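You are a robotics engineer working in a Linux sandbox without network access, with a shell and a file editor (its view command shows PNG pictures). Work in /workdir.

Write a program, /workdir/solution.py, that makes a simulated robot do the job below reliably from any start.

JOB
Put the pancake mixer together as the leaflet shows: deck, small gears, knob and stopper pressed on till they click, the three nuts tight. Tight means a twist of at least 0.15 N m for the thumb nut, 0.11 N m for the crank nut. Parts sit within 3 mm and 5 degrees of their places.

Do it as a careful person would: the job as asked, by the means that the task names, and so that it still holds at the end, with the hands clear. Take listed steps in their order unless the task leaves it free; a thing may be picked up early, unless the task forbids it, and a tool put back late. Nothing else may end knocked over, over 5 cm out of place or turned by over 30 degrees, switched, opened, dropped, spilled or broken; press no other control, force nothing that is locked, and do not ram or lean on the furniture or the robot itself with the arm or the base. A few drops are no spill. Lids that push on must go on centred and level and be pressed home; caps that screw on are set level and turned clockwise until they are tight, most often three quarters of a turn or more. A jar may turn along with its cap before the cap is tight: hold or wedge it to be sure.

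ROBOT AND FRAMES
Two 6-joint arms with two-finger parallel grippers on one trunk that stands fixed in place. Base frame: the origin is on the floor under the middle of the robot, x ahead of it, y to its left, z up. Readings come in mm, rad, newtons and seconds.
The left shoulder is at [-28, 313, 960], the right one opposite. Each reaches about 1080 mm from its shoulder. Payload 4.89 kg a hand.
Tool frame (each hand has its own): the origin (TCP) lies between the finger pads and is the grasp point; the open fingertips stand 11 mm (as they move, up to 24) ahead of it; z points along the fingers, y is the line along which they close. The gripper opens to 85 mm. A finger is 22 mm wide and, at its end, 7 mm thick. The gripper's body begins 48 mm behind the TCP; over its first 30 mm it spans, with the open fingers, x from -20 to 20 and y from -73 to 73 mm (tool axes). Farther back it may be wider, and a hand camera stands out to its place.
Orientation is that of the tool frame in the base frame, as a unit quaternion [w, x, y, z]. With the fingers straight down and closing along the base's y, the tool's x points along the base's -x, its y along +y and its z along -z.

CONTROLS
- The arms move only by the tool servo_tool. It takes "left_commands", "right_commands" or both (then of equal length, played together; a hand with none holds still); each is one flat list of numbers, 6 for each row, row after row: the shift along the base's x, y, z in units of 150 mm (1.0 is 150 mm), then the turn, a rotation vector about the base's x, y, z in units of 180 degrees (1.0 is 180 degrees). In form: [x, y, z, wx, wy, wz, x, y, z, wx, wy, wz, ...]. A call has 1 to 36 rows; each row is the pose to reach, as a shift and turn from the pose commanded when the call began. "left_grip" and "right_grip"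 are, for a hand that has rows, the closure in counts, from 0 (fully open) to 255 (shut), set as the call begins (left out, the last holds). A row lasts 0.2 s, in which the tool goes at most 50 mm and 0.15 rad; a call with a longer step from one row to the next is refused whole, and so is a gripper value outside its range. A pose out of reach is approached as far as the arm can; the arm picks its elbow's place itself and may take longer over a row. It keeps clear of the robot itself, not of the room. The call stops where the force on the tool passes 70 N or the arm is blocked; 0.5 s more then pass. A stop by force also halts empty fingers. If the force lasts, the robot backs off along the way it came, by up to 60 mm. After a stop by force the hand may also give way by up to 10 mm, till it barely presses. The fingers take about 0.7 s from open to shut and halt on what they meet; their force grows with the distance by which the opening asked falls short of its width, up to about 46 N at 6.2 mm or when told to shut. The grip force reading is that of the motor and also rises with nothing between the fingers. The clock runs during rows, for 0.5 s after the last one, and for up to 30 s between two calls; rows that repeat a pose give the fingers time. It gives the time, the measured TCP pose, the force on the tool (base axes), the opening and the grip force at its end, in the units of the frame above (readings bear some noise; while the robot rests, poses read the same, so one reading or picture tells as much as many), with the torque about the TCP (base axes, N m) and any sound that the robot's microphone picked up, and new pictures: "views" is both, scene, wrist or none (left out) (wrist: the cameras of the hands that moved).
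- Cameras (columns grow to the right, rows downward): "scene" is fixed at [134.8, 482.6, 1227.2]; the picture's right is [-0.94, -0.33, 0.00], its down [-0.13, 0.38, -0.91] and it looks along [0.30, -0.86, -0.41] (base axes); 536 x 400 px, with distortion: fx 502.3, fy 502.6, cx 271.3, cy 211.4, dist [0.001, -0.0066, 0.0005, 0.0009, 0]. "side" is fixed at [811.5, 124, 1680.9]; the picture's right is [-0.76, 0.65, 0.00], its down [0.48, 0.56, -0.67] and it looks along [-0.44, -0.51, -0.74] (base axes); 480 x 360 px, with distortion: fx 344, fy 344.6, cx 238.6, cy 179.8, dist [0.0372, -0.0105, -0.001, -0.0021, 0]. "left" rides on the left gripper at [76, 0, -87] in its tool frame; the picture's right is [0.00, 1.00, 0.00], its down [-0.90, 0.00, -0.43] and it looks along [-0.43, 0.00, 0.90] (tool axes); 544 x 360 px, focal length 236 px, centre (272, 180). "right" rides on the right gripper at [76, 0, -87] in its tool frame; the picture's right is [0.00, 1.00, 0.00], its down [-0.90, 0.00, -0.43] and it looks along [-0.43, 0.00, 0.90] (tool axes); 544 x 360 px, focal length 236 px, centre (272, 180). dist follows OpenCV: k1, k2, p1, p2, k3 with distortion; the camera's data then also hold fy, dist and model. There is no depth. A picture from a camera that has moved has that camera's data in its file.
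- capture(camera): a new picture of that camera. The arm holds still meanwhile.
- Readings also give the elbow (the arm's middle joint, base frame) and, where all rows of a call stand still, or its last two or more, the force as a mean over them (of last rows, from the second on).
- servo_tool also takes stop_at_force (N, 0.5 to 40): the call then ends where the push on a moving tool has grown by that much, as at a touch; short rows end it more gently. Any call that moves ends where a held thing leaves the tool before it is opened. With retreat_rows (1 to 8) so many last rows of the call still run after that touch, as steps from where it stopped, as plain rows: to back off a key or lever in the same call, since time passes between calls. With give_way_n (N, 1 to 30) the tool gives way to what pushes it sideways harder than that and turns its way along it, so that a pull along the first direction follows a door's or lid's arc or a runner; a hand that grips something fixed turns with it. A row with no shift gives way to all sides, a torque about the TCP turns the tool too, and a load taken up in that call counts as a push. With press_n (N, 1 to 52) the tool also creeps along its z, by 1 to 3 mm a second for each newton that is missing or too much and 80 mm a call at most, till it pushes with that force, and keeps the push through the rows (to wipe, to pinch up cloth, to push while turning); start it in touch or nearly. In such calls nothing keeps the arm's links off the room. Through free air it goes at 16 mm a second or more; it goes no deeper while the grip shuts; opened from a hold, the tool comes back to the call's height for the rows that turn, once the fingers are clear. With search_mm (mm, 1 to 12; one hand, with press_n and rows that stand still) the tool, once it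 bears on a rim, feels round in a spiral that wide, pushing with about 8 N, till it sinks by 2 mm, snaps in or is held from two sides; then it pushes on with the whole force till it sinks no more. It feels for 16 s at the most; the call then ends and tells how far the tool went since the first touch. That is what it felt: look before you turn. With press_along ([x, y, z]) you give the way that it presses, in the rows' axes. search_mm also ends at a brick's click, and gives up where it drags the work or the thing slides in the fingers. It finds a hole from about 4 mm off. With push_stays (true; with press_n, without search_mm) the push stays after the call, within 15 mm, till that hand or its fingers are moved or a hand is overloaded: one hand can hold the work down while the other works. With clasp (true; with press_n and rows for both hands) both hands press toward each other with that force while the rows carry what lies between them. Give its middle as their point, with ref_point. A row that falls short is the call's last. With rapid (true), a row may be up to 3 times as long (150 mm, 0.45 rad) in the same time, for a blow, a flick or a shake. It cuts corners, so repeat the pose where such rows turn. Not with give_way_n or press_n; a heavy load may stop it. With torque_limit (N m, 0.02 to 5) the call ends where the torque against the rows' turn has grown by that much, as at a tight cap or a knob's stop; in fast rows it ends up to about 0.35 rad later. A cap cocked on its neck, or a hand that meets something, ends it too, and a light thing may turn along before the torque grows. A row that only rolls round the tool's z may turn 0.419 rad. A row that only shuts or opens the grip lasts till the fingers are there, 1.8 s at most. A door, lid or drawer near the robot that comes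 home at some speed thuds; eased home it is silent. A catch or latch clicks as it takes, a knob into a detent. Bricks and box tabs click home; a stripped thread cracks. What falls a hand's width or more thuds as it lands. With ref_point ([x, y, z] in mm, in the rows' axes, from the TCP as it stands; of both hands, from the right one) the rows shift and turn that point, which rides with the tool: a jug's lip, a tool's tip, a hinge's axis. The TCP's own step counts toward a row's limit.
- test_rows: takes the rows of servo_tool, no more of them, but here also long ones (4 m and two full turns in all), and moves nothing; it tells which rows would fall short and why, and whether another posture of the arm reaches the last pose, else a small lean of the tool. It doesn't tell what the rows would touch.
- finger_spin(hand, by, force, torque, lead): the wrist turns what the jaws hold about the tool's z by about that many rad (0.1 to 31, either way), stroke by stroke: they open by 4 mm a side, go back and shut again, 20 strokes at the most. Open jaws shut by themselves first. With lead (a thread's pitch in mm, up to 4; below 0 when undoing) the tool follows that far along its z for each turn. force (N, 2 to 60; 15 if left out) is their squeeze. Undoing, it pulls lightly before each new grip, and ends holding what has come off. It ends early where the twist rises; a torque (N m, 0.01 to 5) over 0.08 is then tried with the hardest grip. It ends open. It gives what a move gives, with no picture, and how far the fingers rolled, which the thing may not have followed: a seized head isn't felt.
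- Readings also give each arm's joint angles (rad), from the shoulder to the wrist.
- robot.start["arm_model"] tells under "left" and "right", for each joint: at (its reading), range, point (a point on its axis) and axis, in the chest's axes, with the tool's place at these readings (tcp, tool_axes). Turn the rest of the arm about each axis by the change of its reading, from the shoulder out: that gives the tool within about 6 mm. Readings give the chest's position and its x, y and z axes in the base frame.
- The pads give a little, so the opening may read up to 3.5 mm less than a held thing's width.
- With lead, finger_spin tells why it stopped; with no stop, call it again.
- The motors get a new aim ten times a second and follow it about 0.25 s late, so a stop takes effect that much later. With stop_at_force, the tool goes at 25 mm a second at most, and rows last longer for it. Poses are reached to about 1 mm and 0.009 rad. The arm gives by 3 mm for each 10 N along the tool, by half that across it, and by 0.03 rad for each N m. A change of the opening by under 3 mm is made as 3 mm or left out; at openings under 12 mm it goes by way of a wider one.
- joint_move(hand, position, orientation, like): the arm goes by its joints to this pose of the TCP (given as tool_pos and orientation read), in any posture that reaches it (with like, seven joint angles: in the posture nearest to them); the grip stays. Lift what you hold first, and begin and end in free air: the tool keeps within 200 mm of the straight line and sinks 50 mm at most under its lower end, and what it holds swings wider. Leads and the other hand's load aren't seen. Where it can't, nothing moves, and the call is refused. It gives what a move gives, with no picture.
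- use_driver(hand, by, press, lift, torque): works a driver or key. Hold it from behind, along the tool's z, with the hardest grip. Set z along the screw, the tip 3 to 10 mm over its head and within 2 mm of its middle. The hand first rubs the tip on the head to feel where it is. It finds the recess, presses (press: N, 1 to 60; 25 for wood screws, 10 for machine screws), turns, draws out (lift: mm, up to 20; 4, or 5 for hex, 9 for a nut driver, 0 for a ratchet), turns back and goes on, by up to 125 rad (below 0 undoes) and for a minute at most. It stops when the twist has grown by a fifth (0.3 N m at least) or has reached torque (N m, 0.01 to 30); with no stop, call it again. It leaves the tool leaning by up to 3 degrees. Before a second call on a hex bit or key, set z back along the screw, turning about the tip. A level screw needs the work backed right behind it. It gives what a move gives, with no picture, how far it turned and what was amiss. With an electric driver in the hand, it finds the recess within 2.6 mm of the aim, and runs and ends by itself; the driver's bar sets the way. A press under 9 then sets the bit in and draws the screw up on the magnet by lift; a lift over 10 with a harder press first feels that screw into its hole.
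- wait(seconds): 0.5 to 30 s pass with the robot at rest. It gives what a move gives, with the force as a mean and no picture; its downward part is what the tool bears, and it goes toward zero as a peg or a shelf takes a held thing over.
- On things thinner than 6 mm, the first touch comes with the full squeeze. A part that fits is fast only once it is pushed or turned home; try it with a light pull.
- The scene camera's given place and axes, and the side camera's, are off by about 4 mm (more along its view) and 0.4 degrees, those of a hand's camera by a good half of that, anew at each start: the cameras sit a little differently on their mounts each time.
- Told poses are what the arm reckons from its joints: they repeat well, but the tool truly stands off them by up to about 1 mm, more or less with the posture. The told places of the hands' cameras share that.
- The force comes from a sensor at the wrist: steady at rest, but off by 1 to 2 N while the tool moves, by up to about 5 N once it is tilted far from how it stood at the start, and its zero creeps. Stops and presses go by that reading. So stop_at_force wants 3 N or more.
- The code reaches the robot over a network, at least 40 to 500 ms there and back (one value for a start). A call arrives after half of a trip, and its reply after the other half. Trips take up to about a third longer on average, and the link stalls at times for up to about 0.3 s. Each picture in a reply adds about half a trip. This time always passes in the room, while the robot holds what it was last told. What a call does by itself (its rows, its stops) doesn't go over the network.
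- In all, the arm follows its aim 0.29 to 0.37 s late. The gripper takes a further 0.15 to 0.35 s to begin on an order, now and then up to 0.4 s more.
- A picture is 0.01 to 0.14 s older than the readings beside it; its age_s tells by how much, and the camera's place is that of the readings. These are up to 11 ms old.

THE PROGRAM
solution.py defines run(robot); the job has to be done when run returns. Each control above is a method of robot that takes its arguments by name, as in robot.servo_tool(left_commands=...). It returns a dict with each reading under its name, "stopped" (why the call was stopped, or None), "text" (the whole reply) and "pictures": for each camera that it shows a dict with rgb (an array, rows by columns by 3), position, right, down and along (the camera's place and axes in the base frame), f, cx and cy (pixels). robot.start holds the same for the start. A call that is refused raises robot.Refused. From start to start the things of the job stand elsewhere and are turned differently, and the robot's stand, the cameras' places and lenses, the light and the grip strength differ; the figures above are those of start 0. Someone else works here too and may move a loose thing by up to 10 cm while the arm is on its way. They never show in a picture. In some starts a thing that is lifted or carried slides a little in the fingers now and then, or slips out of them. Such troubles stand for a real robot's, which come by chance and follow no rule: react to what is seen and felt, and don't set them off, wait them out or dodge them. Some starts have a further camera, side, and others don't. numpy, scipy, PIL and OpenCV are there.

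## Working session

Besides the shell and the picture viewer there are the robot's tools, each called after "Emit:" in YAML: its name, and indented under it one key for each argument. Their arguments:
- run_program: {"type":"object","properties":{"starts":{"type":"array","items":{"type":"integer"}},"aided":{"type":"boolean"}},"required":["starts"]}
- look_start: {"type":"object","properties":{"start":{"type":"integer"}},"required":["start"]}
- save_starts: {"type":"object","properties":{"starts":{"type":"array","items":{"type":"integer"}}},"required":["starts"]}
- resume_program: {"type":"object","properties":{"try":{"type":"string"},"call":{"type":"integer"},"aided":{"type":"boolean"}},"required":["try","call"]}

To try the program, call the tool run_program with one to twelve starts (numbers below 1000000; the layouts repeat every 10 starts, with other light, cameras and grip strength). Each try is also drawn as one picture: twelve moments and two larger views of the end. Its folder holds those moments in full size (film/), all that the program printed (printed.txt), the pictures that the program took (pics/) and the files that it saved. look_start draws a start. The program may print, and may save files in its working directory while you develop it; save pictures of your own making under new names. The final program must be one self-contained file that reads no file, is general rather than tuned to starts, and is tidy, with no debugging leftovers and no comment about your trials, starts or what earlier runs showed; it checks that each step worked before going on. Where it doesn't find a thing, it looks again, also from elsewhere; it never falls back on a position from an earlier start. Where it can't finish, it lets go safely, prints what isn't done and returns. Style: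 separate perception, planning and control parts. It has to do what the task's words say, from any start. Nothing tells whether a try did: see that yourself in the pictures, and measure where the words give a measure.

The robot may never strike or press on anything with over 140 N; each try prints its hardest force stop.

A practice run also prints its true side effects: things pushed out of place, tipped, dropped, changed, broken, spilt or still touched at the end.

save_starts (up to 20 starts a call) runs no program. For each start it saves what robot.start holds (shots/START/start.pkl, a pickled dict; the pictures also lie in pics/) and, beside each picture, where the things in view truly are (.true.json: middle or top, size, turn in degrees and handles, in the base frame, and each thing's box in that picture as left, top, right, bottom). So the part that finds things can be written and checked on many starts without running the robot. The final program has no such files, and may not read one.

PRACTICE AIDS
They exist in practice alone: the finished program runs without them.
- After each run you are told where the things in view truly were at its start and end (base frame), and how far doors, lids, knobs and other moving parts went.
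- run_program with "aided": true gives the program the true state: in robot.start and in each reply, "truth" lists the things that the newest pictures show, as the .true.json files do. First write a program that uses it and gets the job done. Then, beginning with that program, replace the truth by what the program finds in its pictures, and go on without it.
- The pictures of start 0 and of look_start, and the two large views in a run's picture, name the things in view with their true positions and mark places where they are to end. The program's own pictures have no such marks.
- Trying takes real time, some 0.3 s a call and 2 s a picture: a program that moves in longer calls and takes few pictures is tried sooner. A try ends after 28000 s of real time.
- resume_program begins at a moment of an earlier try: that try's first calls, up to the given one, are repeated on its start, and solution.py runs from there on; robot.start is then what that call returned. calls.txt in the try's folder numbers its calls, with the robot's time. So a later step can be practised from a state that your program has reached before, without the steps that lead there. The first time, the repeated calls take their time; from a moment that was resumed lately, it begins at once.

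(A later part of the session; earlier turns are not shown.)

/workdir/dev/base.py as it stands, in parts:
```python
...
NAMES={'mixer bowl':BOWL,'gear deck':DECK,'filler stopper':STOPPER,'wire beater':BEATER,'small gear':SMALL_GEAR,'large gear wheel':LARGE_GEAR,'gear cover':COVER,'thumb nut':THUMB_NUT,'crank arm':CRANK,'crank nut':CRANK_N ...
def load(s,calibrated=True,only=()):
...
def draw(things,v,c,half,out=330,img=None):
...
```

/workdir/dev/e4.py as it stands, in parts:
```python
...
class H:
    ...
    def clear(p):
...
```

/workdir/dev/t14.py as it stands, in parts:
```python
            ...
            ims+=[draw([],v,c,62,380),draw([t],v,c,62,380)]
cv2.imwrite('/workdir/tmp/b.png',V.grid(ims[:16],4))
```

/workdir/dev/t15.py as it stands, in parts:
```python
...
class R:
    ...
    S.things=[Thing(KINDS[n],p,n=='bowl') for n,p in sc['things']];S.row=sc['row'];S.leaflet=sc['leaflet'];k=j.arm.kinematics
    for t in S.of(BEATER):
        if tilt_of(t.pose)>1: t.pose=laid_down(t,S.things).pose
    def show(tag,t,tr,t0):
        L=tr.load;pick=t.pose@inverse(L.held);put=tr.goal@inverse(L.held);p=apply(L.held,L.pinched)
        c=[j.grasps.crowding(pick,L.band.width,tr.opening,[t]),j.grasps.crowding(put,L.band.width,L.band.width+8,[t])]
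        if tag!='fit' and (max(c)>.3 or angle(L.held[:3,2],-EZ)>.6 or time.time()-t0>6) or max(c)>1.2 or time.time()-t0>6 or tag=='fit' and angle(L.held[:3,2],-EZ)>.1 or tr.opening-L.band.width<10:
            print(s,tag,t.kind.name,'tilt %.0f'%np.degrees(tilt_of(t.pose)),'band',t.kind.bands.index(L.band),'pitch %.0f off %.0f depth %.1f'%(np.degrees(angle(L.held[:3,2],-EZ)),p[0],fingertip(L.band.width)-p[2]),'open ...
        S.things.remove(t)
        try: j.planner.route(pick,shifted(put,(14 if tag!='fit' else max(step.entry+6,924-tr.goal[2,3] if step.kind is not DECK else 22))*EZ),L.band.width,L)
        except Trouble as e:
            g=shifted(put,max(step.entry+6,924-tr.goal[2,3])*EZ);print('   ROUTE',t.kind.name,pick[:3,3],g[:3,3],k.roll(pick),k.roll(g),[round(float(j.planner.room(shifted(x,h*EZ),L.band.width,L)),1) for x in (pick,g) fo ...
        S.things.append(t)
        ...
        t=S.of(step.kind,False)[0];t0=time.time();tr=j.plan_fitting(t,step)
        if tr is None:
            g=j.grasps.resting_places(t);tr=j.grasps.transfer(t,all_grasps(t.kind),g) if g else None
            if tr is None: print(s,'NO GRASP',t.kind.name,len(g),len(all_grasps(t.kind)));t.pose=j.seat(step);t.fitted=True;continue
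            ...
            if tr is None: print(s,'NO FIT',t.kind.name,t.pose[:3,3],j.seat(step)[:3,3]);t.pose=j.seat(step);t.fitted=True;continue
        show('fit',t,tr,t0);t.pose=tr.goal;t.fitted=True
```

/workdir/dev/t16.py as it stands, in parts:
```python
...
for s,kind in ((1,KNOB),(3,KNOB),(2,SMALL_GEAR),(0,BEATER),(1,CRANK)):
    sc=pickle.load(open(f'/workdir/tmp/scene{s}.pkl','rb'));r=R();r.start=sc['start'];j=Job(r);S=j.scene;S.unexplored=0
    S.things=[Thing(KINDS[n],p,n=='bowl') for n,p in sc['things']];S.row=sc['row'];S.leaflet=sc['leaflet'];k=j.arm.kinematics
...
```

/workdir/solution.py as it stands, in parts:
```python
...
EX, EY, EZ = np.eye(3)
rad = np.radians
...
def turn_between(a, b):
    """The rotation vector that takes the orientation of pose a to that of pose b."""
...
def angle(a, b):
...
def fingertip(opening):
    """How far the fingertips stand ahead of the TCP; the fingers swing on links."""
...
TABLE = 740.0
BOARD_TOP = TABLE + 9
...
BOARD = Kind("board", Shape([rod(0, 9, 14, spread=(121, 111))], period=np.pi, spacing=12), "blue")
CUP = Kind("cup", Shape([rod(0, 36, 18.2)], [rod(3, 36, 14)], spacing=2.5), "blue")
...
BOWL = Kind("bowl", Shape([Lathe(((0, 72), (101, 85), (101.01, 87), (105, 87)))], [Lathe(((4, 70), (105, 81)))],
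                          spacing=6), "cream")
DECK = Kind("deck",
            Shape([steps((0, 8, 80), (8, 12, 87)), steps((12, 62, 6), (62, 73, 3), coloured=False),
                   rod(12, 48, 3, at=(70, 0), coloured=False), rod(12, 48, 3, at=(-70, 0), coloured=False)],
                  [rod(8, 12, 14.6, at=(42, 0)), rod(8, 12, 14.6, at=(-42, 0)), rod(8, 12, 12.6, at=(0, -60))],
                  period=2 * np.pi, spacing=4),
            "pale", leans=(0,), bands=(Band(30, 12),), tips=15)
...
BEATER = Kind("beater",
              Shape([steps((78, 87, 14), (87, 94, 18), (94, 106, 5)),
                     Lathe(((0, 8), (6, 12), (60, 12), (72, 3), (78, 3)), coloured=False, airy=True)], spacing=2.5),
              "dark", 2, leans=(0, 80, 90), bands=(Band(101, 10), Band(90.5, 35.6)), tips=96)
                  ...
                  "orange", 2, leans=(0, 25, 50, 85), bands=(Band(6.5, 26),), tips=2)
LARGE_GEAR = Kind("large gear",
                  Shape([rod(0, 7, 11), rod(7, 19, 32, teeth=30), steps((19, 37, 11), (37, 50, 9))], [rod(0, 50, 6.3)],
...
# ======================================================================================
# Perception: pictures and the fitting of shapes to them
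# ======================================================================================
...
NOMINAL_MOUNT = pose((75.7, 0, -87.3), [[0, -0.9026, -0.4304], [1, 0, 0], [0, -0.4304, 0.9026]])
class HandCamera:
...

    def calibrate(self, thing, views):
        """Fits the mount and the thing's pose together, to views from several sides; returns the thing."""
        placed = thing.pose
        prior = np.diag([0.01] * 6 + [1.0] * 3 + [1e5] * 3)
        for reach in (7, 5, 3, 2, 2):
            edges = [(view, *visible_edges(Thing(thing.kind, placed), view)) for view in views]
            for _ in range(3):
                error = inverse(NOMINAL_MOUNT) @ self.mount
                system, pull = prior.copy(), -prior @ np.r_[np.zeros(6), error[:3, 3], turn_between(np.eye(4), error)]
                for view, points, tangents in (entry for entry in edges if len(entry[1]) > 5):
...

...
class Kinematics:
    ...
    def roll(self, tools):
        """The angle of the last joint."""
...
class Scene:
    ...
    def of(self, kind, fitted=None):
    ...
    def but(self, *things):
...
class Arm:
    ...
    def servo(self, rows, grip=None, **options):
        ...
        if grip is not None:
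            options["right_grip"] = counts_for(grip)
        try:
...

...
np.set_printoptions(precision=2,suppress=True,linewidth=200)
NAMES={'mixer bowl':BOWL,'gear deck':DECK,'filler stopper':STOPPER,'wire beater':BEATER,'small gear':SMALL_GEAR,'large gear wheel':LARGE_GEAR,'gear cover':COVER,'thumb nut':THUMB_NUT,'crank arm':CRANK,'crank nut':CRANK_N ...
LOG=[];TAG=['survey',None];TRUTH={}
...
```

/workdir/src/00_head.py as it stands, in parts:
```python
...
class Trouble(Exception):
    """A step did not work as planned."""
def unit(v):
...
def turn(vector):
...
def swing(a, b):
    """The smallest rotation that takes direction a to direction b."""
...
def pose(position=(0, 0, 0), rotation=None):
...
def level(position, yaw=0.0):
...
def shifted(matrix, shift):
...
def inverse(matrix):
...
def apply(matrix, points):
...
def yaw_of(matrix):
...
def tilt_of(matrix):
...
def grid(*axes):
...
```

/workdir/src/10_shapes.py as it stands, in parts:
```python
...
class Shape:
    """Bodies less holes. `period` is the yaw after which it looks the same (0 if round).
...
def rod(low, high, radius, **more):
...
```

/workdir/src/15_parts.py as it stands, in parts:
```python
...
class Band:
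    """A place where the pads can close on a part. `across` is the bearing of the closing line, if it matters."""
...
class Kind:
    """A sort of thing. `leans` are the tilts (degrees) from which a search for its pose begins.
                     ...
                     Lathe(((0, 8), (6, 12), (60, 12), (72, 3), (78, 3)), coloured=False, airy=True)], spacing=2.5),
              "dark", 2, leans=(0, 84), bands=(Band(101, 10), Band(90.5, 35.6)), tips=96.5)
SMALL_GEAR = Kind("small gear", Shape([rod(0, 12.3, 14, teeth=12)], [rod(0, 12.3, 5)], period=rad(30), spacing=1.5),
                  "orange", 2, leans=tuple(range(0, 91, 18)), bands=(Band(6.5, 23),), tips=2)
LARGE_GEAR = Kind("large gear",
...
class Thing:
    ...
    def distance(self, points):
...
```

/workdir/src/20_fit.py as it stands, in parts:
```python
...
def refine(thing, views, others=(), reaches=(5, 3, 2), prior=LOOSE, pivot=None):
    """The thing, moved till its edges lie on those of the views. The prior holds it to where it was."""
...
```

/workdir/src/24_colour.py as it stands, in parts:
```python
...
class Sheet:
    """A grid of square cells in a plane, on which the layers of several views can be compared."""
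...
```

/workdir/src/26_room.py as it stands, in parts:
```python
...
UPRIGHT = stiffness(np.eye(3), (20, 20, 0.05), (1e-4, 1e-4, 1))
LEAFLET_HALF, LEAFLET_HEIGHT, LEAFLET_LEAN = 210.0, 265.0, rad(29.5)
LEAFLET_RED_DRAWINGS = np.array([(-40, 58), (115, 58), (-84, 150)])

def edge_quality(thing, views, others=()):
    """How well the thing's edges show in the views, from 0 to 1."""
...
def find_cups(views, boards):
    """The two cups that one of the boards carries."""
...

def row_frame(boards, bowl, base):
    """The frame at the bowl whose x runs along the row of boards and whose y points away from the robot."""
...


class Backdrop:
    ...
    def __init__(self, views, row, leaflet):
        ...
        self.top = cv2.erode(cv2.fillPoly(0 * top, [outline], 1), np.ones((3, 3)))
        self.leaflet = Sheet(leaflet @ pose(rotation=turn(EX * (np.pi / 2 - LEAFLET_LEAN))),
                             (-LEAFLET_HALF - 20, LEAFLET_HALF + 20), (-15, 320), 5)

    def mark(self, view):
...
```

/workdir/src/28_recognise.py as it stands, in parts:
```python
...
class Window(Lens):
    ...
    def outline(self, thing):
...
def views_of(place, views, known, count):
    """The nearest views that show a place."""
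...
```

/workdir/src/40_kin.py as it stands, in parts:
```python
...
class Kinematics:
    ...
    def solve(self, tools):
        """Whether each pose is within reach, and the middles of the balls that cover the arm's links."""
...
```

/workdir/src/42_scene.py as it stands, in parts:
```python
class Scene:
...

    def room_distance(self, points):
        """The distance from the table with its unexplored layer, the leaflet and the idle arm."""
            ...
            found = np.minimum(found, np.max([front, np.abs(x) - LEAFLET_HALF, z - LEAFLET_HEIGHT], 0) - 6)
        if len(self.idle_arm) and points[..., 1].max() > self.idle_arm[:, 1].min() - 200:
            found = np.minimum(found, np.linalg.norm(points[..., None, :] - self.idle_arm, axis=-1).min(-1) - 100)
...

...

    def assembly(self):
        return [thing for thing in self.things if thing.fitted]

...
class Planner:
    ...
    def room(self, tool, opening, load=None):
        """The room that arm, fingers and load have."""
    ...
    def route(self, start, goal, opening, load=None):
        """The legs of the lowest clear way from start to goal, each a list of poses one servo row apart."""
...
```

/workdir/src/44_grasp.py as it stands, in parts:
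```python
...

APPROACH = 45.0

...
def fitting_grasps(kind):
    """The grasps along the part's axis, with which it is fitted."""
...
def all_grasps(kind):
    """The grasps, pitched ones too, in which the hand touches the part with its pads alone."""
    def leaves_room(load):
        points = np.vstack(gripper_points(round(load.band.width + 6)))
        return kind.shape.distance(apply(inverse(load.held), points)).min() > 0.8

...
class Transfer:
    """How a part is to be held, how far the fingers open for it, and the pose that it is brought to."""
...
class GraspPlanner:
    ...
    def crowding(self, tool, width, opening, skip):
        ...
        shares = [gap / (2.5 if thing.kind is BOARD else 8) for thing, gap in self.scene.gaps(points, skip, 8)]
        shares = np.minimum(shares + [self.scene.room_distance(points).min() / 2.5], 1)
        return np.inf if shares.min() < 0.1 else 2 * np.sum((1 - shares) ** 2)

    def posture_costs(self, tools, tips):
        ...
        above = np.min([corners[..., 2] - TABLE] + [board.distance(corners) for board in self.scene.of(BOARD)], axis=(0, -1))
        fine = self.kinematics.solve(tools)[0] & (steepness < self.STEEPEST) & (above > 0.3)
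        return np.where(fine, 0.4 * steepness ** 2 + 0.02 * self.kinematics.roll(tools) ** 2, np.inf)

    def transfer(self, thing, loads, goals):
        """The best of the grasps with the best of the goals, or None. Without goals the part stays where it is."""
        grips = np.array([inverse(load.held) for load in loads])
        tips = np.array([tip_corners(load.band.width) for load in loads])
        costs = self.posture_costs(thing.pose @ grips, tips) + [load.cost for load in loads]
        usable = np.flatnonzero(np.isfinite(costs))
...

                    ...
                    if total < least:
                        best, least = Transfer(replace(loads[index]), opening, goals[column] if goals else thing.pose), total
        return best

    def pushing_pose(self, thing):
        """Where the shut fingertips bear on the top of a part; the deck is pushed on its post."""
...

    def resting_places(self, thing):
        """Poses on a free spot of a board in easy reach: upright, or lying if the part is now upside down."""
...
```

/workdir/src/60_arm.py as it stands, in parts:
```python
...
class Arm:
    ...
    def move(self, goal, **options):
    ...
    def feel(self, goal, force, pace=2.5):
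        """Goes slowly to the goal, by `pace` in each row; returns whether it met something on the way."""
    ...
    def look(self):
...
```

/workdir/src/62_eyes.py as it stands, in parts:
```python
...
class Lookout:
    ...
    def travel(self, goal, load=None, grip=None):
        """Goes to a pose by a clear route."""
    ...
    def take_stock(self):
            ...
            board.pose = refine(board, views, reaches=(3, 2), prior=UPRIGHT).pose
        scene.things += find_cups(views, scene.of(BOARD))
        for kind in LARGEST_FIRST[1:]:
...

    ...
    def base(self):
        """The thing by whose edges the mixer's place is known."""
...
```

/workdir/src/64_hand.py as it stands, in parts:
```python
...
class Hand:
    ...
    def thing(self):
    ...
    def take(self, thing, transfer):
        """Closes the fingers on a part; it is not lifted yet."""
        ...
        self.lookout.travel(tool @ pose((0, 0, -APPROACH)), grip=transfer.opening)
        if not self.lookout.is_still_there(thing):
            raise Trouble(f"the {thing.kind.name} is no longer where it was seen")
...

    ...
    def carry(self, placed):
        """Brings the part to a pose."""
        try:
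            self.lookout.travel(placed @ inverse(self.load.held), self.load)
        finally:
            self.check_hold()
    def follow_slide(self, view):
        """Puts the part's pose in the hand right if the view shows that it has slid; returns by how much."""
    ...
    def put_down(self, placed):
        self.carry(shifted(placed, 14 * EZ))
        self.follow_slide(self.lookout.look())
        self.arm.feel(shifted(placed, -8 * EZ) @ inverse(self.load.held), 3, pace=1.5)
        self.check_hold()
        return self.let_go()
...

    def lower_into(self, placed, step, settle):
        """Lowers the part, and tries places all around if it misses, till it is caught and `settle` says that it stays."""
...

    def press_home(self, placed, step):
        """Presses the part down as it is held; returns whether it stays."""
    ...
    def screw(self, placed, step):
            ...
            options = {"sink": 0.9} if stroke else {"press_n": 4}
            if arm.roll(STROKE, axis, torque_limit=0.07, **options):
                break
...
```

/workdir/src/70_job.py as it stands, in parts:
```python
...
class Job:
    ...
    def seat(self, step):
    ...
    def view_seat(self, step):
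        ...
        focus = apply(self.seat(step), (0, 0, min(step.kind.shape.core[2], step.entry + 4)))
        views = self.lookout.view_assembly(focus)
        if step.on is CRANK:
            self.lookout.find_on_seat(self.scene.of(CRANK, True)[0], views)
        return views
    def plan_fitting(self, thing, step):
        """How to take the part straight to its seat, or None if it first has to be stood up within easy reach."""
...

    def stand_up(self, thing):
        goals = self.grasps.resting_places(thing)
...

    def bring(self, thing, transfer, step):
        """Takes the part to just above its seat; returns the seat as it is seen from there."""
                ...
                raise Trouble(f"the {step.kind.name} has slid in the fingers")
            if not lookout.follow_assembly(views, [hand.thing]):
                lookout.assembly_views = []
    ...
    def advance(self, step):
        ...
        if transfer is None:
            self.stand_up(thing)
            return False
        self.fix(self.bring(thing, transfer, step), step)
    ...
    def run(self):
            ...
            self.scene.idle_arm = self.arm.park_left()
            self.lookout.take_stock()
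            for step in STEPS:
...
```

```bash
cd /workdir && python3 - <<'EOF'
def sub(f,a,b,n=1):
    s=open(f).read(); assert a in s,(f,a); open(f,'w').write(s.replace(a,b,n))
f='src/44_grasp.py'
s=open(f).read()
a=s.index('    def resting_places(')
s=s[:a]+'''    def resting_places(self, thing, rotations):
        """Poses in these orientations, just above the freest spot that the boards have within easy reach."""
        shape, spots = thing.shape, []
        others = [other for other in self.scene.but(thing) if other.kind is not BOARD]
        size = np.linalg.norm(((shape.skin - shape.middle) @ rotations[0].T)[:, :2], axis=1).max()
        span = np.linspace(-1, 1, 13)
        for board in self.scene.of(BOARD):
            points = apply(board.pose, grid(*(span * (half - min(size + 15, 70)) for half in (135, 125)), [9]))
            free = np.min([other.distance(points + up * EZ) for other in others for up in (5, 90)], axis=0)
            reach = np.linalg.norm((points - self.kinematics.base)[:, :2], axis=1)
            merit = (np.minimum(free - size, 70) - 0.05 * np.linalg.norm(points - thing.place, axis=1)
                     - 0.3 * np.maximum(np.abs(reach - 600) - 150, 0))
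            spots.append((merit.max(), *points[merit.argmax(), :2]))
        goals = [pose((*(max(spots)[1:] - (rotation @ shape.middle)[:2]), BOARD_TOP + 3 - (shape.skin @ rotation[2]).min()),
                      rotation) for rotation in rotations]
        return [goal for goal in goals if min(other.distance(apply(goal, shape.skin)).min() for other in others) > 3]

    def standing_places(self, thing):
        return self.resting_places(thing, [turn(EZ * yaw) for yaw in rad(np.arange(0, 360, 15))])

    def lying_places(self, thing):
        """Poses in which the part lies with its top towards the robot, from where the hand can come at it."""
        axis = thing.pose[:3, 2]
        flat = axis if abs(axis[2]) < 0.3 else unit(axis * (1, 1, 0) + 0.01 * EX)
        lying = swing(axis, flat) @ thing.pose[:3, :3]
        homeward = yaw_of(self.scene.row) - np.pi / 2 - np.arctan2(flat[1], flat[0])
        return self.resting_places(thing, [turn(EZ * (homeward + yaw)) @ lying for yaw in rad(np.arange(-45, 46, 15))])
'''
s=s.replace('''        fine = self.kinematics.solve(tools)[0] & (steepness < self.STEEPEST) & (above > 0.3)
''','''        reachable = self.kinematics.solve(tools)[0] & self.kinematics.solve(level(LIFT * EZ) @ tools)[0]
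        fine = reachable & (steepness < self.STEEPEST) & (above > 0.3)
''').replace("APPROACH = 45.0","APPROACH, LIFT = 45.0, 42.0")
s=s.replace('''        grips = np.array([inverse(load.held) for load in loads])
''','''        tipped = thing.shape.period < 1 and tilt_of(thing.pose) > rad(1)
        squared = level((0, 0, 0), np.arctan2(thing.pose[2, 1], thing.pose[2, 0]) if tipped else 0.0)
        grips = squared @ np.array([inverse(load.held) for load in loads])
''').replace('''                        best, least = Transfer(replace(loads[index]), opening, goals[column] if goals else thing.pose), total
''','''                        load = replace(loads[index], held=inverse(grips[index]))
                        best, least = Transfer(load, opening, goals[column] if goals else thing.pose), total
''')
open(f,'w').write(s)
f='src/70_job.py'
s=open(f).read()
a=s.index('    def stand_up(');b=s.index('    def bring(')
s=s[:a]+'''    def plan_shifting(self, thing, step):
        """How to stand the part up on a board, or failing that, how to lay it down where the hand has room."""
        standing = [] if thing.kind is BEATER else self.grasps.standing_places(thing)
        if thing.shape.period > 1:
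            standing = [goal for goal in standing if self.plan_fitting(replace(thing, pose=goal), step, thing)]
        for goals in (standing, self.grasps.lying_places(thing)):
            transfer = self.grasps.transfer(thing, all_grasps(thing.kind), goals) if goals else None
            if transfer:
                return transfer
        raise Trouble(f"there is no room to take hold of the {thing.kind.name}")

'''+s[b:]
s=s.replace('''            self.stand_up(thing)
''','''            transfer = self.plan_shifting(thing, step)
            self.hand.take(thing, transfer)
            self.hand.put_down(transfer.goal)
''').replace('''            standing = [goal for goal in standing if self.plan_fitting(replace(thing, pose=goal), step, thing)]
''','''            standing = [goal for goal in standing
                        if self.grasps.transfer(thing, fitting_grasps(thing.kind), self.goals(step), goal)]
''')
open(f,'w').write(s)
f='src/44_grasp.py'
s=open(f).read()
a=s.index('    def transfer(');b=s.index('    def pushing_pose(')
body=s[a:b].replace('thing.pose','start').replace('def transfer(self, thing, loads, goals):','def transfer(self, thing, loads, goals, start=None):').replace('''        tipped =''','''        start = thing.pose if start is None else start
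        tipped =''')
open(f,'w').write(s[:a]+body+s[b:])
f='src/64_hand.py'
sub(f,'''        try:
            self.lookout.travel(placed''','''        try:
            if np.linalg.norm((self.thing.pose - self.taken_from)[:3, 3]) < 5:
                self.arm.move(shifted(self.arm.tool, LIFT * EZ))
            self.lookout.travel(placed''')
sub(f,'''        self.carry(shifted(placed, 14 * EZ))
        self.follow_slide(self.lookout.look())
        self.arm.feel(shifted(placed, -8 * EZ) @ inverse(self.load.held), 3, pace=1.5)
''','''        self.carry(shifted(placed, LIFT * EZ))
        self.follow_slide(self.lookout.look())
        tool = placed @ inverse(self.load.held)
        self.arm.move(shifted(tool, LIFT * EZ))
        if not self.arm.feel(shifted(tool, 6 * EZ), 3, pace=5):
            self.arm.feel(shifted(tool, -10 * EZ), 3, pace=1.5)
''')
s=open('dev/t15.py').read()
a=s.index("        if tr is None:\n");b=s.index("        show('fit',t,tr,t0)")
s=s[:a]+'''        for n in range(3):
            if tr is not None: break
            try: tr=j.plan_shifting(t,step)
            except Trouble as e: print(s,e);break
            show('stand' if tilt_of(tr.goal)<.1 else 'LAY',t,tr,t0);t.pose=shifted(tr.goal,-3*EZ);t0=time.time();tr=j.plan_fitting(t,step)
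        if tr is None: print(s,'NO FIT',t.kind.name,t.pose[:3,3],j.seat(step)[:3,3]);t.pose=j.seat(step);t.fitted=True;continue
'''+s[b:]
s=s.replace("j.planner.route(pick,shifted(put,(14 if","j.planner.route(shifted(pick,LIFT*EZ),shifted(put,(LIFT if").replace("if tag!='fit' and (max","if tag=='LAY' or tag!='fit' and (max").replace("or max(c)>1.2","or 9>max(c)>1.2")
open('dev/t15.py','w').write(s)
EOF
cd dev && export OMP_NUM_THREADS=1; (timeout 550 python3 t15.py 0 1 2 3 4 > ../tmp/a.txt 2>&1 &  timeout 550 python3 t15.py 5 6 7 8 9 > ../tmp/b.txt 2>&1; wait); cat ../tmp/a.txt ../tmp/b.txt
```

```text
0 there is no room to take hold of the beater
0 NO FIT beater [ 572.97 -726.16  752.28] [ 407.98 -444.29  762.51]
1 LAY knob tilt 78 band 0 pitch 75 off 0 depth 7.0 open+14 steep 3 3 crowd [0. 0.] 1.9s
1 stand knob tilt 78 band 0 pitch 45 off 0 depth 7.0 open+14 steep 33 45 crowd [0.06 0.  ] 0.3s
2 fit beater tilt 86 band 1 pitch 60 off 7 depth 7.0 open+14 steep 26 60 crowd [ 0. inf] 5.0s
2 LAY beater tilt 86 band 1 pitch 90 off 0 depth 14.0 open+14 steep 4 4 crowd [0. 0.] 1.1s
2 fit beater tilt 86 band 0 pitch 30 off 4 depth 3.0 open+14 steep 56 30 crowd [0.   0.89] 7.1s
2 LAY small gear tilt 90 band 0 pitch 90 off -4 depth 3.0 open+14 steep 0 0 crowd [0. 0.] 0.4s
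2 LAY small gear tilt 90 band 0 pitch 90 off 0 depth 10.0 open+14 steep 0 0 crowd [0. 0.] 0.1s
2 LAY small gear tilt 90 band 0 pitch 90 off 0 depth 10.0 open+14 steep 0 0 crowd [0. 0.] 0.1s
2 NO FIT small gear [427.14 -89.82 762.13] [ 548.94 -432.97  858.  ]
2 fit crank nut tilt 0 band 0 pitch 0 off 0 depth 5.5 open+8 steep 0 0 crowd [0.49 0.3 ] 0.4s
3 LAY beater tilt 86 band 1 pitch 105 off 0 depth 10.0 open+14 steep 19 19 crowd [0. 0.] 1.6s
3 fit beater tilt 86 band 0 pitch 30 off 4 depth 3.0 open+14 steep 56 30 crowd [0.  1.3] 6.8s
3 LAY knob tilt 80 band 0 pitch 75 off 0 depth 7.0 open+14 steep 5 5 crowd [0. 0.] 1.2s
4 stand small gear tilt 36 band 0 pitch 45 off -7 depth 3.0 open+14 steep 13 45 crowd [0. 0.] 0.1s
4 stand thumb nut tilt 51 band 0 pitch 60 off -0 depth 3.0 open+14 steep 15 60 crowd [1.14 0.21] 4.4s
4 LAY knob tilt 80 band 0 pitch 75 off 0 depth 7.0 open+14 steep 5 5 crowd [0. 0.] 0.8s
5 there is no room to take hold of the beater
5 NO FIT beater [ 773.92 -726.27  752.28] [ 630.18 -519.35  762.49]
5 stand small gear tilt 37 band 0 pitch 45 off -7 depth 3.0 open+14 steep 8 45 crowd [0. 0.] 0.3s
6 there is no room to take hold of the beater
6 NO FIT beater [ 578.27 -786.91  752.28] [ 423.31 -591.99  762.5 ]
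6 LAY small gear tilt 90 band 0 pitch 90 off 4 depth 10.0 open+14 steep 0 0 crowd [0.31 0.  ] 0.1s
6 LAY small gear tilt 90 band 0 pitch 90 off 0 depth 10.0 open+14 steep 0 0 crowd [0. 0.] 0.1s
6 LAY small gear tilt 90 band 0 pitch 90 off 0 depth 10.0 open+14 steep 0 0 crowd [0. 0.] 0.1s
6 NO FIT small gear [ 512.11 -356.69  761.42] [ 381.31 -519.24  858.  ]
6 stand small gear tilt 47 band 0 pitch 45 off 7 depth 3.0 open+14 steep 2 45 crowd [0. 0.] 0.1s
7 stand small gear tilt 36 band 0 pitch 45 off -7 depth 3.0 open+14 steep 13 45 crowd [1.36 0.  ] 0.2s
9 fit beater tilt 0 band 0 pitch 15 off -0 depth 3.0 open+14 steep 15 15 crowd [0.   0.01] 2.3s
9 stand small gear tilt 34 band 0 pitch 45 off -7 depth 3.0 open+14 steep 11 45 crowd [0. 0.] 0.1s
```

```bash
cd /workdir && python3 - <<'EOF'
def sub(f,a,b,n=1):
    s=open(f).read(); assert a in s,(f,a); open(f,'w').write(s.replace(a,b,n))
sub('src/15_parts.py','bands=(Band(101, 10), Band(90.5, 35.6))','bands=(Band(101, 10), Band(90.5, 35.6), Band(48, 25))')
sub('src/15_parts.py','bands=(Band(6.5, 23),)','bands=(Band(6.5, 23), Band(9.5, 23))')
EOF
cat > dev/t17.py <<'EOF'
from base import *
ims=[]
LEAF=Kind('leaflet',Shape([rod(-1,0,1,spread=(209,151))],period=2*np.pi,spacing=10),'pale')
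M=pose(rotation=turn(EX*(np.pi/2-LEAFLET_LEAN)))@level((0,152,0))
for s in (0,3,5,6,8):
    d,L,vs,cam=load(s,True,('survey','board'));sv=vs[:9];sc=pickle.load(open(f'/workdir/tmp/scene{s}.pkl','rb'));bv=[v for v in vs if v]
    u=[u for u in d['things'] if u['name']=='leaflet'][0];F=level([*u['centre'][:2],740],rad(u['yaw']))@level([0,-97,0])
    if s==0: print(u,[ (t['name'],t['size']) for t in d['things'] if t['name'] not in NAMES])
    t=Thing(LEAF,sc['leaflet']@M);r=refine(t,bv,reaches=(10,7,4,3),prior=UPRIGHT)
    for x in (t,r): E=inverse(F)@x.pose@inverse(M);print(s,E[:2,3].round(),np.degrees(yaw_of(E)).round(1),round(edge_quality(x,bv),2),end=' | ')
    print(round(edge_quality(Thing(LEAF,F@M),bv),2))
    c=apply(F,(150,20,30))
    if s<6: ims+=[draw([x],v,c,170,380) for v in views_of(c,bv,[],2) for x in (r,Thing(LEAF,F@M))]
cv2.imwrite('/workdir/tmp/b.png',V.grid(ims[:12],4))
EOF
cd dev; python3 t17.py
```

```text
{'name': 'leaflet', 'centre': [700.0, -456.0, 873.0], 'size': [420.0, 193.0, 265.0], 'yaw': -91.0, 'tilt': 0, 'foot_top_z': [740.0, 1005.0]} [('plastic board', [270.0, 250.0, 45.0]), ('leaflet', [420.0, 193.0, 265.0]), ('plastic board', [270.0, 250.0, 9.0])]
0 [-1. -2.] -0.9 0.38 | 0 [1. 2.] 0.1 0.52 | 0.42
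3 [-5. -1.] -3.0 0.21 | 3 [0. 3.] 0.5 0.48 | 0.4
5 [ 3. -2.] -6.3 0.15 | 5 [-1.  4.] -0.5 0.6 | 0.36
6 [16. -1.] 0.8 0.14 | 6 [10.  3.] 0.6 0.41 | 0.42
8 [-4. -1.] -4.8 0.18 | 8 [-1.  5.] -0.6 0.39 | 0.27
```

View /workdir/tmp/b.png

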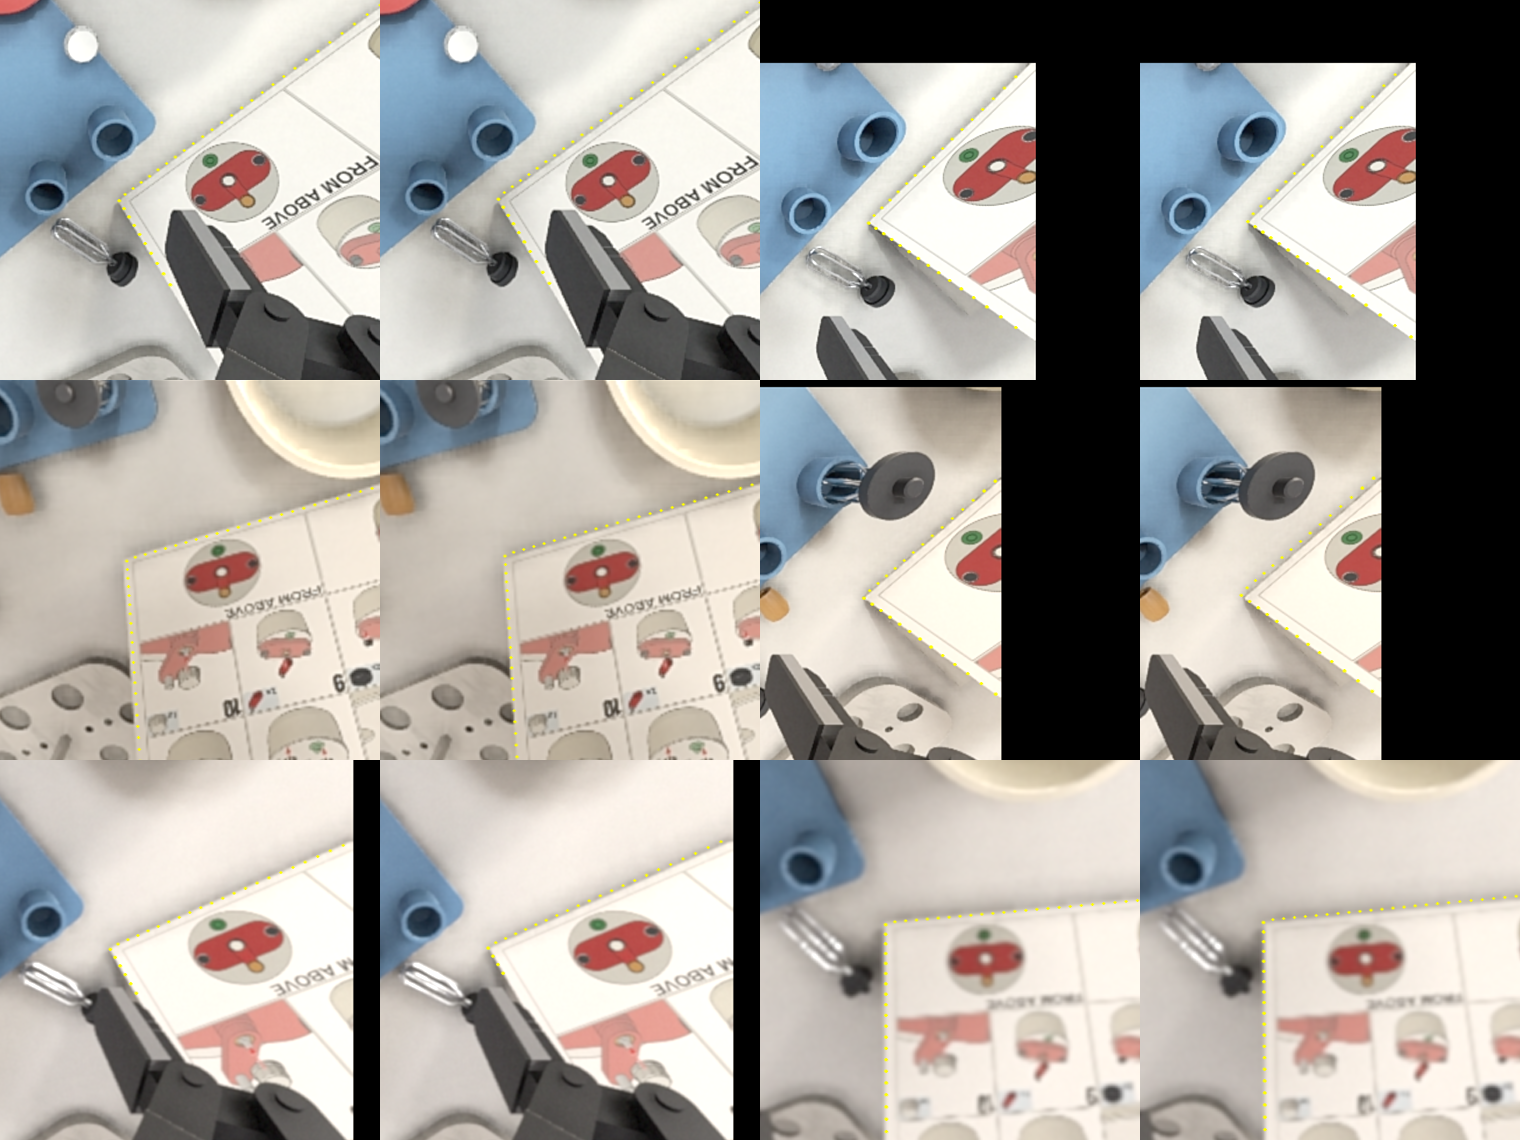

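```bash
cd /workdir && python3 - <<'EOF'
def sub(f,a,b,n=1):
    s=open(f).read(); assert a in s,(f,a); open(f,'w').write(s.replace(a,b,n))
f='src/26_room.py'
sub(f,'''LEAFLET_RED_DRAWINGS =''','''LEAFLET = Kind("leaflet", Shape([rod(-1, 0, 1, spread=(209, 151))], period=2 * np.pi, spacing=10), "pale")
LEAFLET_FACE = pose(rotation=turn(EX * (np.pi / 2 - LEAFLET_LEAN))) @ level((0, 152, 0))
LEAFLET_RED_DRAWINGS =''')
sub(f,'''def row_frame(''','''def refine_leaflet(leaflet, views):
    """The leaflet's frame, put right by the sheet's outline."""
    fits = [refine(Thing(LEAFLET, leaflet @ level((x, 0, 0), yaw) @ LEAFLET_FACE), views, reaches=(10, 7, 4, 3), prior=UPRIGHT)
            for x in (-14, 0, 14) for yaw in (0, 0.06)]
    return max(fits, key=lambda fit: edge_quality(fit, views)).pose @ inverse(LEAFLET_FACE)


def row_frame(''')
sub(f,'''        self.leaflet = Sheet(leaflet @ pose(rotation=turn(EX * (np.pi / 2 - LEAFLET_LEAN))),
                             (-LEAFLET_HALF - 20, LEAFLET_HALF + 20), (-15, 320), 5)
''','''        self.leaflet = Sheet(leaflet @ LEAFLET_FACE, (-230, 230), (-167, 167), 5)
''')
sub('src/62_eyes.py','''        scene.things += find_cups(''','''        scene.leaflet = refine_leaflet(scene.leaflet, views)
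        scene.things += find_cups(''')
f='src/42_scene.py'
s=open(f).read()
a=s.index('    def room_distance(');b=s.index('        if len(self.idle_arm)')
s=s[:a]+'''    def leaflet_distance(self, points):
        if self.leaflet is None:
            return np.full(points.shape[:-1], np.inf)
        x, y, z = np.moveaxis(apply(inverse(self.leaflet), points), -1, 0)
        front = z * np.sin(LEAFLET_LEAN) - y * np.cos(LEAFLET_LEAN)
        return np.max([front, np.abs(x) - LEAFLET_HALF, z - LEAFLET_HEIGHT], 0) - 4

    def room_distance(self, points):
        """The distance from the table with its unexplored layer, the leaflet and the idle arm."""
        found = np.minimum(points[..., 2] - TABLE - self.unexplored, self.leaflet_distance(points))
'''+s[b:]
open(f,'w').write(s)
sub('src/44_grasp.py','''        shares = np.minimum(shares + [self.scene.room_distance(points).min() / 2.5], 1)
''','''        shares += [(points[:, 2].min() - TABLE) / 2.5, self.scene.leaflet_distance(points).min() / 12]
        shares = np.minimum(shares, 1)
''')
sub('dev/t15.py',"    for t in S.of(BEATER):","""    d,L,vs,cam=load(s,True,('survey','board'));S.leaflet=refine_leaflet(S.leaflet,[v for v in vs if v])
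    for u in d['things']:
        if u['name']=='leaflet': E=inverse(level([*u['centre'][:2],740],rad(u['yaw']))@level([0,-97,0]))@S.leaflet;print(s,'leaflet',E[:2,3].round(),np.degrees(yaw_of(E)).round(1))
    for t in S.of(BEATER):""")
EOF
cd dev && export OMP_NUM_THREADS=1; (timeout 550 python3 t15.py 0 1 2 3 4 > ../tmp/a.txt 2>&1 &  timeout 550 python3 t15.py 5 6 7 8 9 > ../tmp/b.txt 2>&1; wait); cat ../tmp/a.txt ../tmp/b.txt
```

```text
0 leaflet [1. 2.] 0.1
0 LAY beater tilt 86 band 2 pitch 120 off 0 depth 7.0 open+14 steep 34 34 crowd [0.02 0.  ] 8.2s
0 fit beater tilt 86 band 1 pitch 45 off -7 depth 3.0 open+14 steep 41 45 crowd [ 0. inf] 6.8s
1 leaflet [-0.  1.] -0.1
1 LAY knob tilt 78 band 0 pitch 75 off 0 depth 7.0 open+14 steep 3 3 crowd [0. 0.] 1.8s
1 stand knob tilt 78 band 0 pitch 45 off 0 depth 7.0 open+14 steep 33 45 crowd [0.06 0.  ] 0.2s
2 leaflet [-0.  2.] 0.4
2 fit beater tilt 86 band 1 pitch 60 off 7 depth 7.0 open+14 steep 26 60 crowd [ 0. inf] 6.5s
2 LAY beater tilt 86 band 0 pitch 90 off 7 depth 14.0 open+14 steep 4 4 crowd [0. 0.] 1.9s
2 fit beater tilt 86 band 0 pitch 45 off -7 depth 4.5 open+14 steep 41 45 crowd [0.   1.55] 7.8s
2 LAY small gear tilt 90 band 0 pitch 90 off -4 depth 3.0 open+14 steep 0 0 crowd [0. 0.] 0.6s
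2 LAY small gear tilt 90 band 0 pitch 90 off 0 depth 10.0 open+14 steep 0 0 crowd [0. 0.] 0.1s
2 LAY small gear tilt 90 band 0 pitch 90 off 0 depth 10.0 open+14 steep 0 0 crowd [0. 0.] 0.1s
2 NO FIT small gear [427.14 -89.82 762.13] [ 548.94 -432.97  858.  ]
2 fit crank nut tilt 0 band 0 pitch 0 off 0 depth 5.5 open+8 steep 0 0 crowd [0.49 0.3 ] 0.4s
3 leaflet [0. 3.] 0.5
3 LAY beater tilt 86 band 1 pitch 105 off 0 depth 10.0 open+14 steep 19 19 crowd [0. 0.] 2.6s
3 fit beater tilt 86 band 0 pitch 30 off 4 depth 3.0 open+14 steep 56 30 crowd [0.  1.3] 6.9s
3 LAY knob tilt 80 band 0 pitch 75 off 0 depth 7.0 open+14 steep 5 5 crowd [0. 0.] 1.2s
4 leaflet [0. 5.] -0.0
4 stand small gear tilt 36 band 1 pitch 45 off -7 depth 10.0 open+14 steep 9 45 crowd [0.   0.01] 0.2s
4 stand thumb nut tilt 51 band 0 pitch 60 off -0 depth 3.0 open+14 steep 15 60 crowd [1.14 0.21] 4.4s
4 LAY knob tilt 80 band 0 pitch 75 off 0 depth 7.0 open+14 steep 5 5 crowd [0. 0.] 0.8s
5 leaflet [-1.  4.] -0.5
5 LAY beater tilt 86 band 2 pitch 90 off -0 depth 10.0 open+14 steep 4 4 crowd [0. 0.] 3.9s
5 fit beater tilt 86 band 1 pitch 60 off 7 depth 7.0 open+14 steep 26 60 crowd [ 0. inf] 6.9s
5 stand small gear tilt 37 band 1 pitch 45 off -7 depth 10.0 open+14 steep 8 45 crowd [0.   0.01] 0.5s
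6 leaflet [1. 2.] 0.4
6 LAY beater tilt 86 band 2 pitch 90 off 0 depth 7.0 open+14 steep 15 15 crowd [0.26 0.  ] 5.5s
6 fit beater tilt 86 band 0 pitch 30 off 4 depth 3.0 open+14 steep 56 30 crowd [0.   1.24] 7.7s
6 LAY small gear tilt 90 band 0 pitch 90 off 4 depth 10.0 open+14 steep 0 0 crowd [0.31 0.  ] 0.2s
6 LAY small gear tilt 90 band 0 pitch 90 off 0 depth 10.0 open+14 steep 0 0 crowd [0. 0.] 0.1s
6 LAY small gear tilt 90 band 0 pitch 90 off 0 depth 10.0 open+14 steep 0 0 crowd [0. 0.] 0.1s
6 NO FIT small gear [ 512.11 -356.69  761.42] [ 381.31 -519.24  858.  ]
6 stand small gear tilt 47 band 1 pitch 45 off 7 depth 10.0 open+14 steep 2 45 crowd [0.   0.01] 0.1s
7 leaflet [-1.  4.] -0.7
7 stand small gear tilt 36 band 1 pitch 45 off -7 depth 3.0 open+14 steep 13 45 crowd [0.02 0.  ] 0.2s
8 leaflet [-1.  5.] -0.6
9 fit beater tilt 0 band 0 pitch 15 off -0 depth 3.0 open+14 steep 15 15 crowd [0.   0.01] 2.3s
9 stand small gear tilt 34 band 1 pitch 45 off -7 depth 10.0 open+14 steep 11 45 crowd [0.   0.01] 0.2s
```

```bash
cd /workdir && sed -i 's/round(load.band.width + 6)/round(load.band.width + 7)/' src/44_grasp.py && ls runs | tail -4; d=$(ls -d runs/013* | head -1); ls $d $d/pics | head -30; head -c 600 $d/calls.txt; du -sh runs; df -h /workdir | tail -1
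cat > dev/trace.py <<'EOF'


import pickle,time,sys,traceback
np.set_printoptions(precision=1,suppress=True,linewidth=220)
TN={'bowl':'mixer bowl','deck':'gear deck','stopper':'filler stopper','beater':'wire beater','large gear':'large gear wheel','cover':'gear cover','knob':'crank knob'}
LOG=[];JOB=[];NC=[0];TAG=['']
def say(*a): print('[%4.0f #%d]'%(JOB[0].arm.reading['time_s'],NC[0]),*a,flush=True)
def cmp(t):
    c=apply(t.pose,t.shape.middle);tr=[u for u in JOB[0].arm.reading.get('truth') or LAST[0] if u['name']==TN.get(t.kind.name,t.kind.name)]
    s='%s %s tilt %.1f yaw %.1f'%(t.kind.name,c,np.degrees(tilt_of(t.pose)),np.degrees(yaw_of(t.pose)))
    if tr: u=min(tr,key=lambda u:np.linalg.norm(c-u['centre']));s+=' | true %+.1f %+.1f %+.1f tilt %d yaw %d'%(*(u['centre']-c),u['tilt'],u['yaw'])
    return s
LAST=[[]]
def wrap_(cls,name,after=None,before=None):
    f=getattr(cls,name)
    def g(self,*a,**k):
        old=TAG[0]
        if cls is not Arm: TAG[0]=name if name not in('look','travel') else old
        if before: before(self,*a,**k)
        try: r=f(self,*a,**k)
        finally: TAG[0]=old
        if after: after(self,r,*a,**k)
        return r
    setattr(cls,name,g)
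def a_servo(self,r,rows,grip=None,**o):
    NC[0]+=1;R=self.reading;LAST[0]=R.get('truth') or LAST[0]
    hs=[l for l in R['text'].splitlines() if 'heard' in l]
    if r or hs or 'press_n' in o or 'torque_limit' in o or grip==0:
        say('   ',TAG[0],{k:v for k,v in o.items() if k!='right_grip'},self.tool[:3,3],'roll %.2f'%self.kinematics.roll(self.tool),'F',self.force,'tq %.3f'%self.twist,'op',self.opening,(r or '')[:38],' '.join(hs)[:60])
wrap_(Arm,'servo',a_servo)
def a_look(self,v):
    p=self.reading['pictures']['right'];j=JOB[0]
    LOG.append(dict(name=TAG[0],n=NC[0],png=cv2.imencode('.png',p['rgb'])[1],f=p['f'],cx=p['cx'],cy=p['cy'],tool=self.tool,opening=self.opening,mount=self.camera.mount,truth=self.reading.get('truth'),
      things=[(t.kind.name,t.pose.copy(),t.fitted) for t in j.scene.things],load=j.hand.load and (j.hand.load.kind.name,j.hand.load.held)))
wrap_(Arm,'look',a_look)
wrap_(Lookout,'take_stock',lambda s,r:say('stock',[(t.kind.name,round(np.degrees(tilt_of(t.pose)))) for t in s.scene.things[3:] if t.kind is not CUP],'mount',s.arm.camera.mount[:3,3]-NOMINAL_MOUNT[:3,3]))
wrap_(Lookout,'inspect',lambda s,r,t:say('inspect',r,cmp(t),'merits',np.array(MER[-4:])*100),lambda s,t:MER.clear())
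MER=[];_rec=recognise
def recognise(*a):
    r=_rec(*a);MER.append(max(r[1],-1));return r
wrap_(Lookout,'is_still_there',lambda s,r,t:r or say('NOT THERE',cmp(t)))
wrap_(Lookout,'find_on_seat',lambda s,r,t,v:say('on seat',r,cmp(t),'q %.2f'%edge_quality(t,v,[o for o in s.scene.assembly() if o is not t and o.kind is not BOWL]),'in deck',apply(inverse(s.base().pose),t.pose[:3,3]),'%.1f'%np.degrees(yaw_of(inverse(s.base().pose)@t.pose))))
B=[None]
def b_fa(s,*a,**k): B[0]=s.base().pose.copy()
wrap_(Lookout,'follow_assembly',lambda s,r,v,sc=(),**k:say('  assembly',r,len(v),'moved',np.round((s.base().pose-B[0])[:2,3],2).tolist(),'%.2f'%np.degrees(turn_between(B[0],s.base().pose)[2]),'q %.2f'%edge_quality(s.base(),v[-1:],[t for t in s.scene.assembly() if t.kind not in(BOWL,DECK)]+list(sc)),cmp(s.base()).split('|')[-1]),b_fa)
def a_ih(s,r,load,v,*a):
    say('  in hand',np.round(apply(r,load.pinched)-apply(load.held,load.pinched),2).tolist(),np.degrees(turn_between(load.held,r)),'q %.2f'%edge_quality(Thing(load.kind,v.tool@r),[v]),cmp(Thing(load.kind,v.tool@r)).split('|')[-1])
wrap_(Lookout,'in_hand',a_ih)
wrap_(Hand,'take',None,lambda s,t,tr:say('take',t.kind.name,'band',t.kind.bands.index(tr.load.band),'pitch %.0f'%np.degrees(angle(tr.load.held[:3,2],-EZ)),'off %.0f depth %.1f'%(apply(tr.load.held,tr.load.pinched)[0],fingertip(tr.load.band.width)-apply(tr.load.held,tr.load.pinched)[2]),'open',tr.opening,'goal',tr.goal[:3,3],'tilt %.0f'%np.degrees(tilt_of(tr.goal))))
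P=[None]
def b_li(s,placed,*a): P[0]=placed
wrap_(Hand,'lower_into',lambda s,r,placed,*a:say('  lowered',(s.thing.pose-placed)[:3,3]),b_li)
def a_feel(s,r,*a,**k):
    if TAG[0]=='lower_into' and r: say('      at',(JOB[0].hand.thing.pose-P[0])[:3,3])
wrap_(Arm,'feel',a_feel)
for n in('screw','push','put_down','press_home','carry'): wrap_(Hand,n)
for n in('view_assembly','locate','calibrate'): wrap_(Lookout,n)
wrap_(Job,'bring');wrap_(Job,'check',lambda s,r,st:say('CHECK',st.kind.name,r))
def run(robot):
    j=Job(robot);JOB.append(j)
    try: j.run()
    except Exception: traceback.print_exc(file=sys.stdout)
    finally: pickle.dump(dict(log=LOG,row=j.scene.row,leaflet=j.scene.leaflet,white=j.lookout.white,start={a:b for a,b in robot.start.items() if a!='pictures'}),open('log.pkl','wb'))
EOF
cat > build.sh <<'EOF'
#!/bin/sh
cd /workdir; cat src/*.py $1 > solution.py; python3 -c "import ast;ast.parse(open('solution.py').read())" && wc -l solution.py
EOF
chmod +x build.sh; ./build.sh dev/trace.py; python3 -m pyflakes solution.py 2>&1 | head -5
```

```text
013_start25
013_start26
013_start27
013_start28
runs/013_start21:
calls.txt
film
film.png
pics
printed.txt
solution.py

runs/013_start21/pics:
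000_left.json
000_left.png
000_right.json
000_right.png
000_scene.json
000_scene.png
000_side.json
000_side.png
005_right.json
005_right.png
008_right.json
008_right.png
010_right.json
010_right.png
013_right.json
013_right.png
015_right.json
015_right.png
018_right.json
018_right.png
020_right.json
1 7.0 s servo_tool
2 8.3 s servo_tool
3 10.9 s servo_tool
4 11.8 s servo_tool
5 14.0 s servo_tool
6 15.0 s servo_tool
7 17.2 s servo_tool
8 18.1 s servo_tool
9 20.3 s servo_tool
10 21.3 s servo_tool
11 23.6 s servo_tool
12 24.5 s servo_tool
13 26.7 s servo_tool
14 27.7 s servo_tool
15 29.9 s servo_tool
16 30.8 s servo_tool
17 33.0 s servo_tool
18 34.0 s servo_tool
19 36.2 s servo_tool
20 37.1 s servo_tool
21 43.6 s servo_tool
22 45.1 s servo_tool
23 46.1 s servo_tool
24 49.4 s servo_tool
25 50.3 s servo_tool
26 52.6 s servo_tool
27 53.5 s servo_tool
28 56.8 s servo_tool
29 57.8 s servo_tool
30904M	runs
/dev/vda        252G  2.7G   79G   4% /
2189 solution.py
python3.13: No module named pyflakes
```

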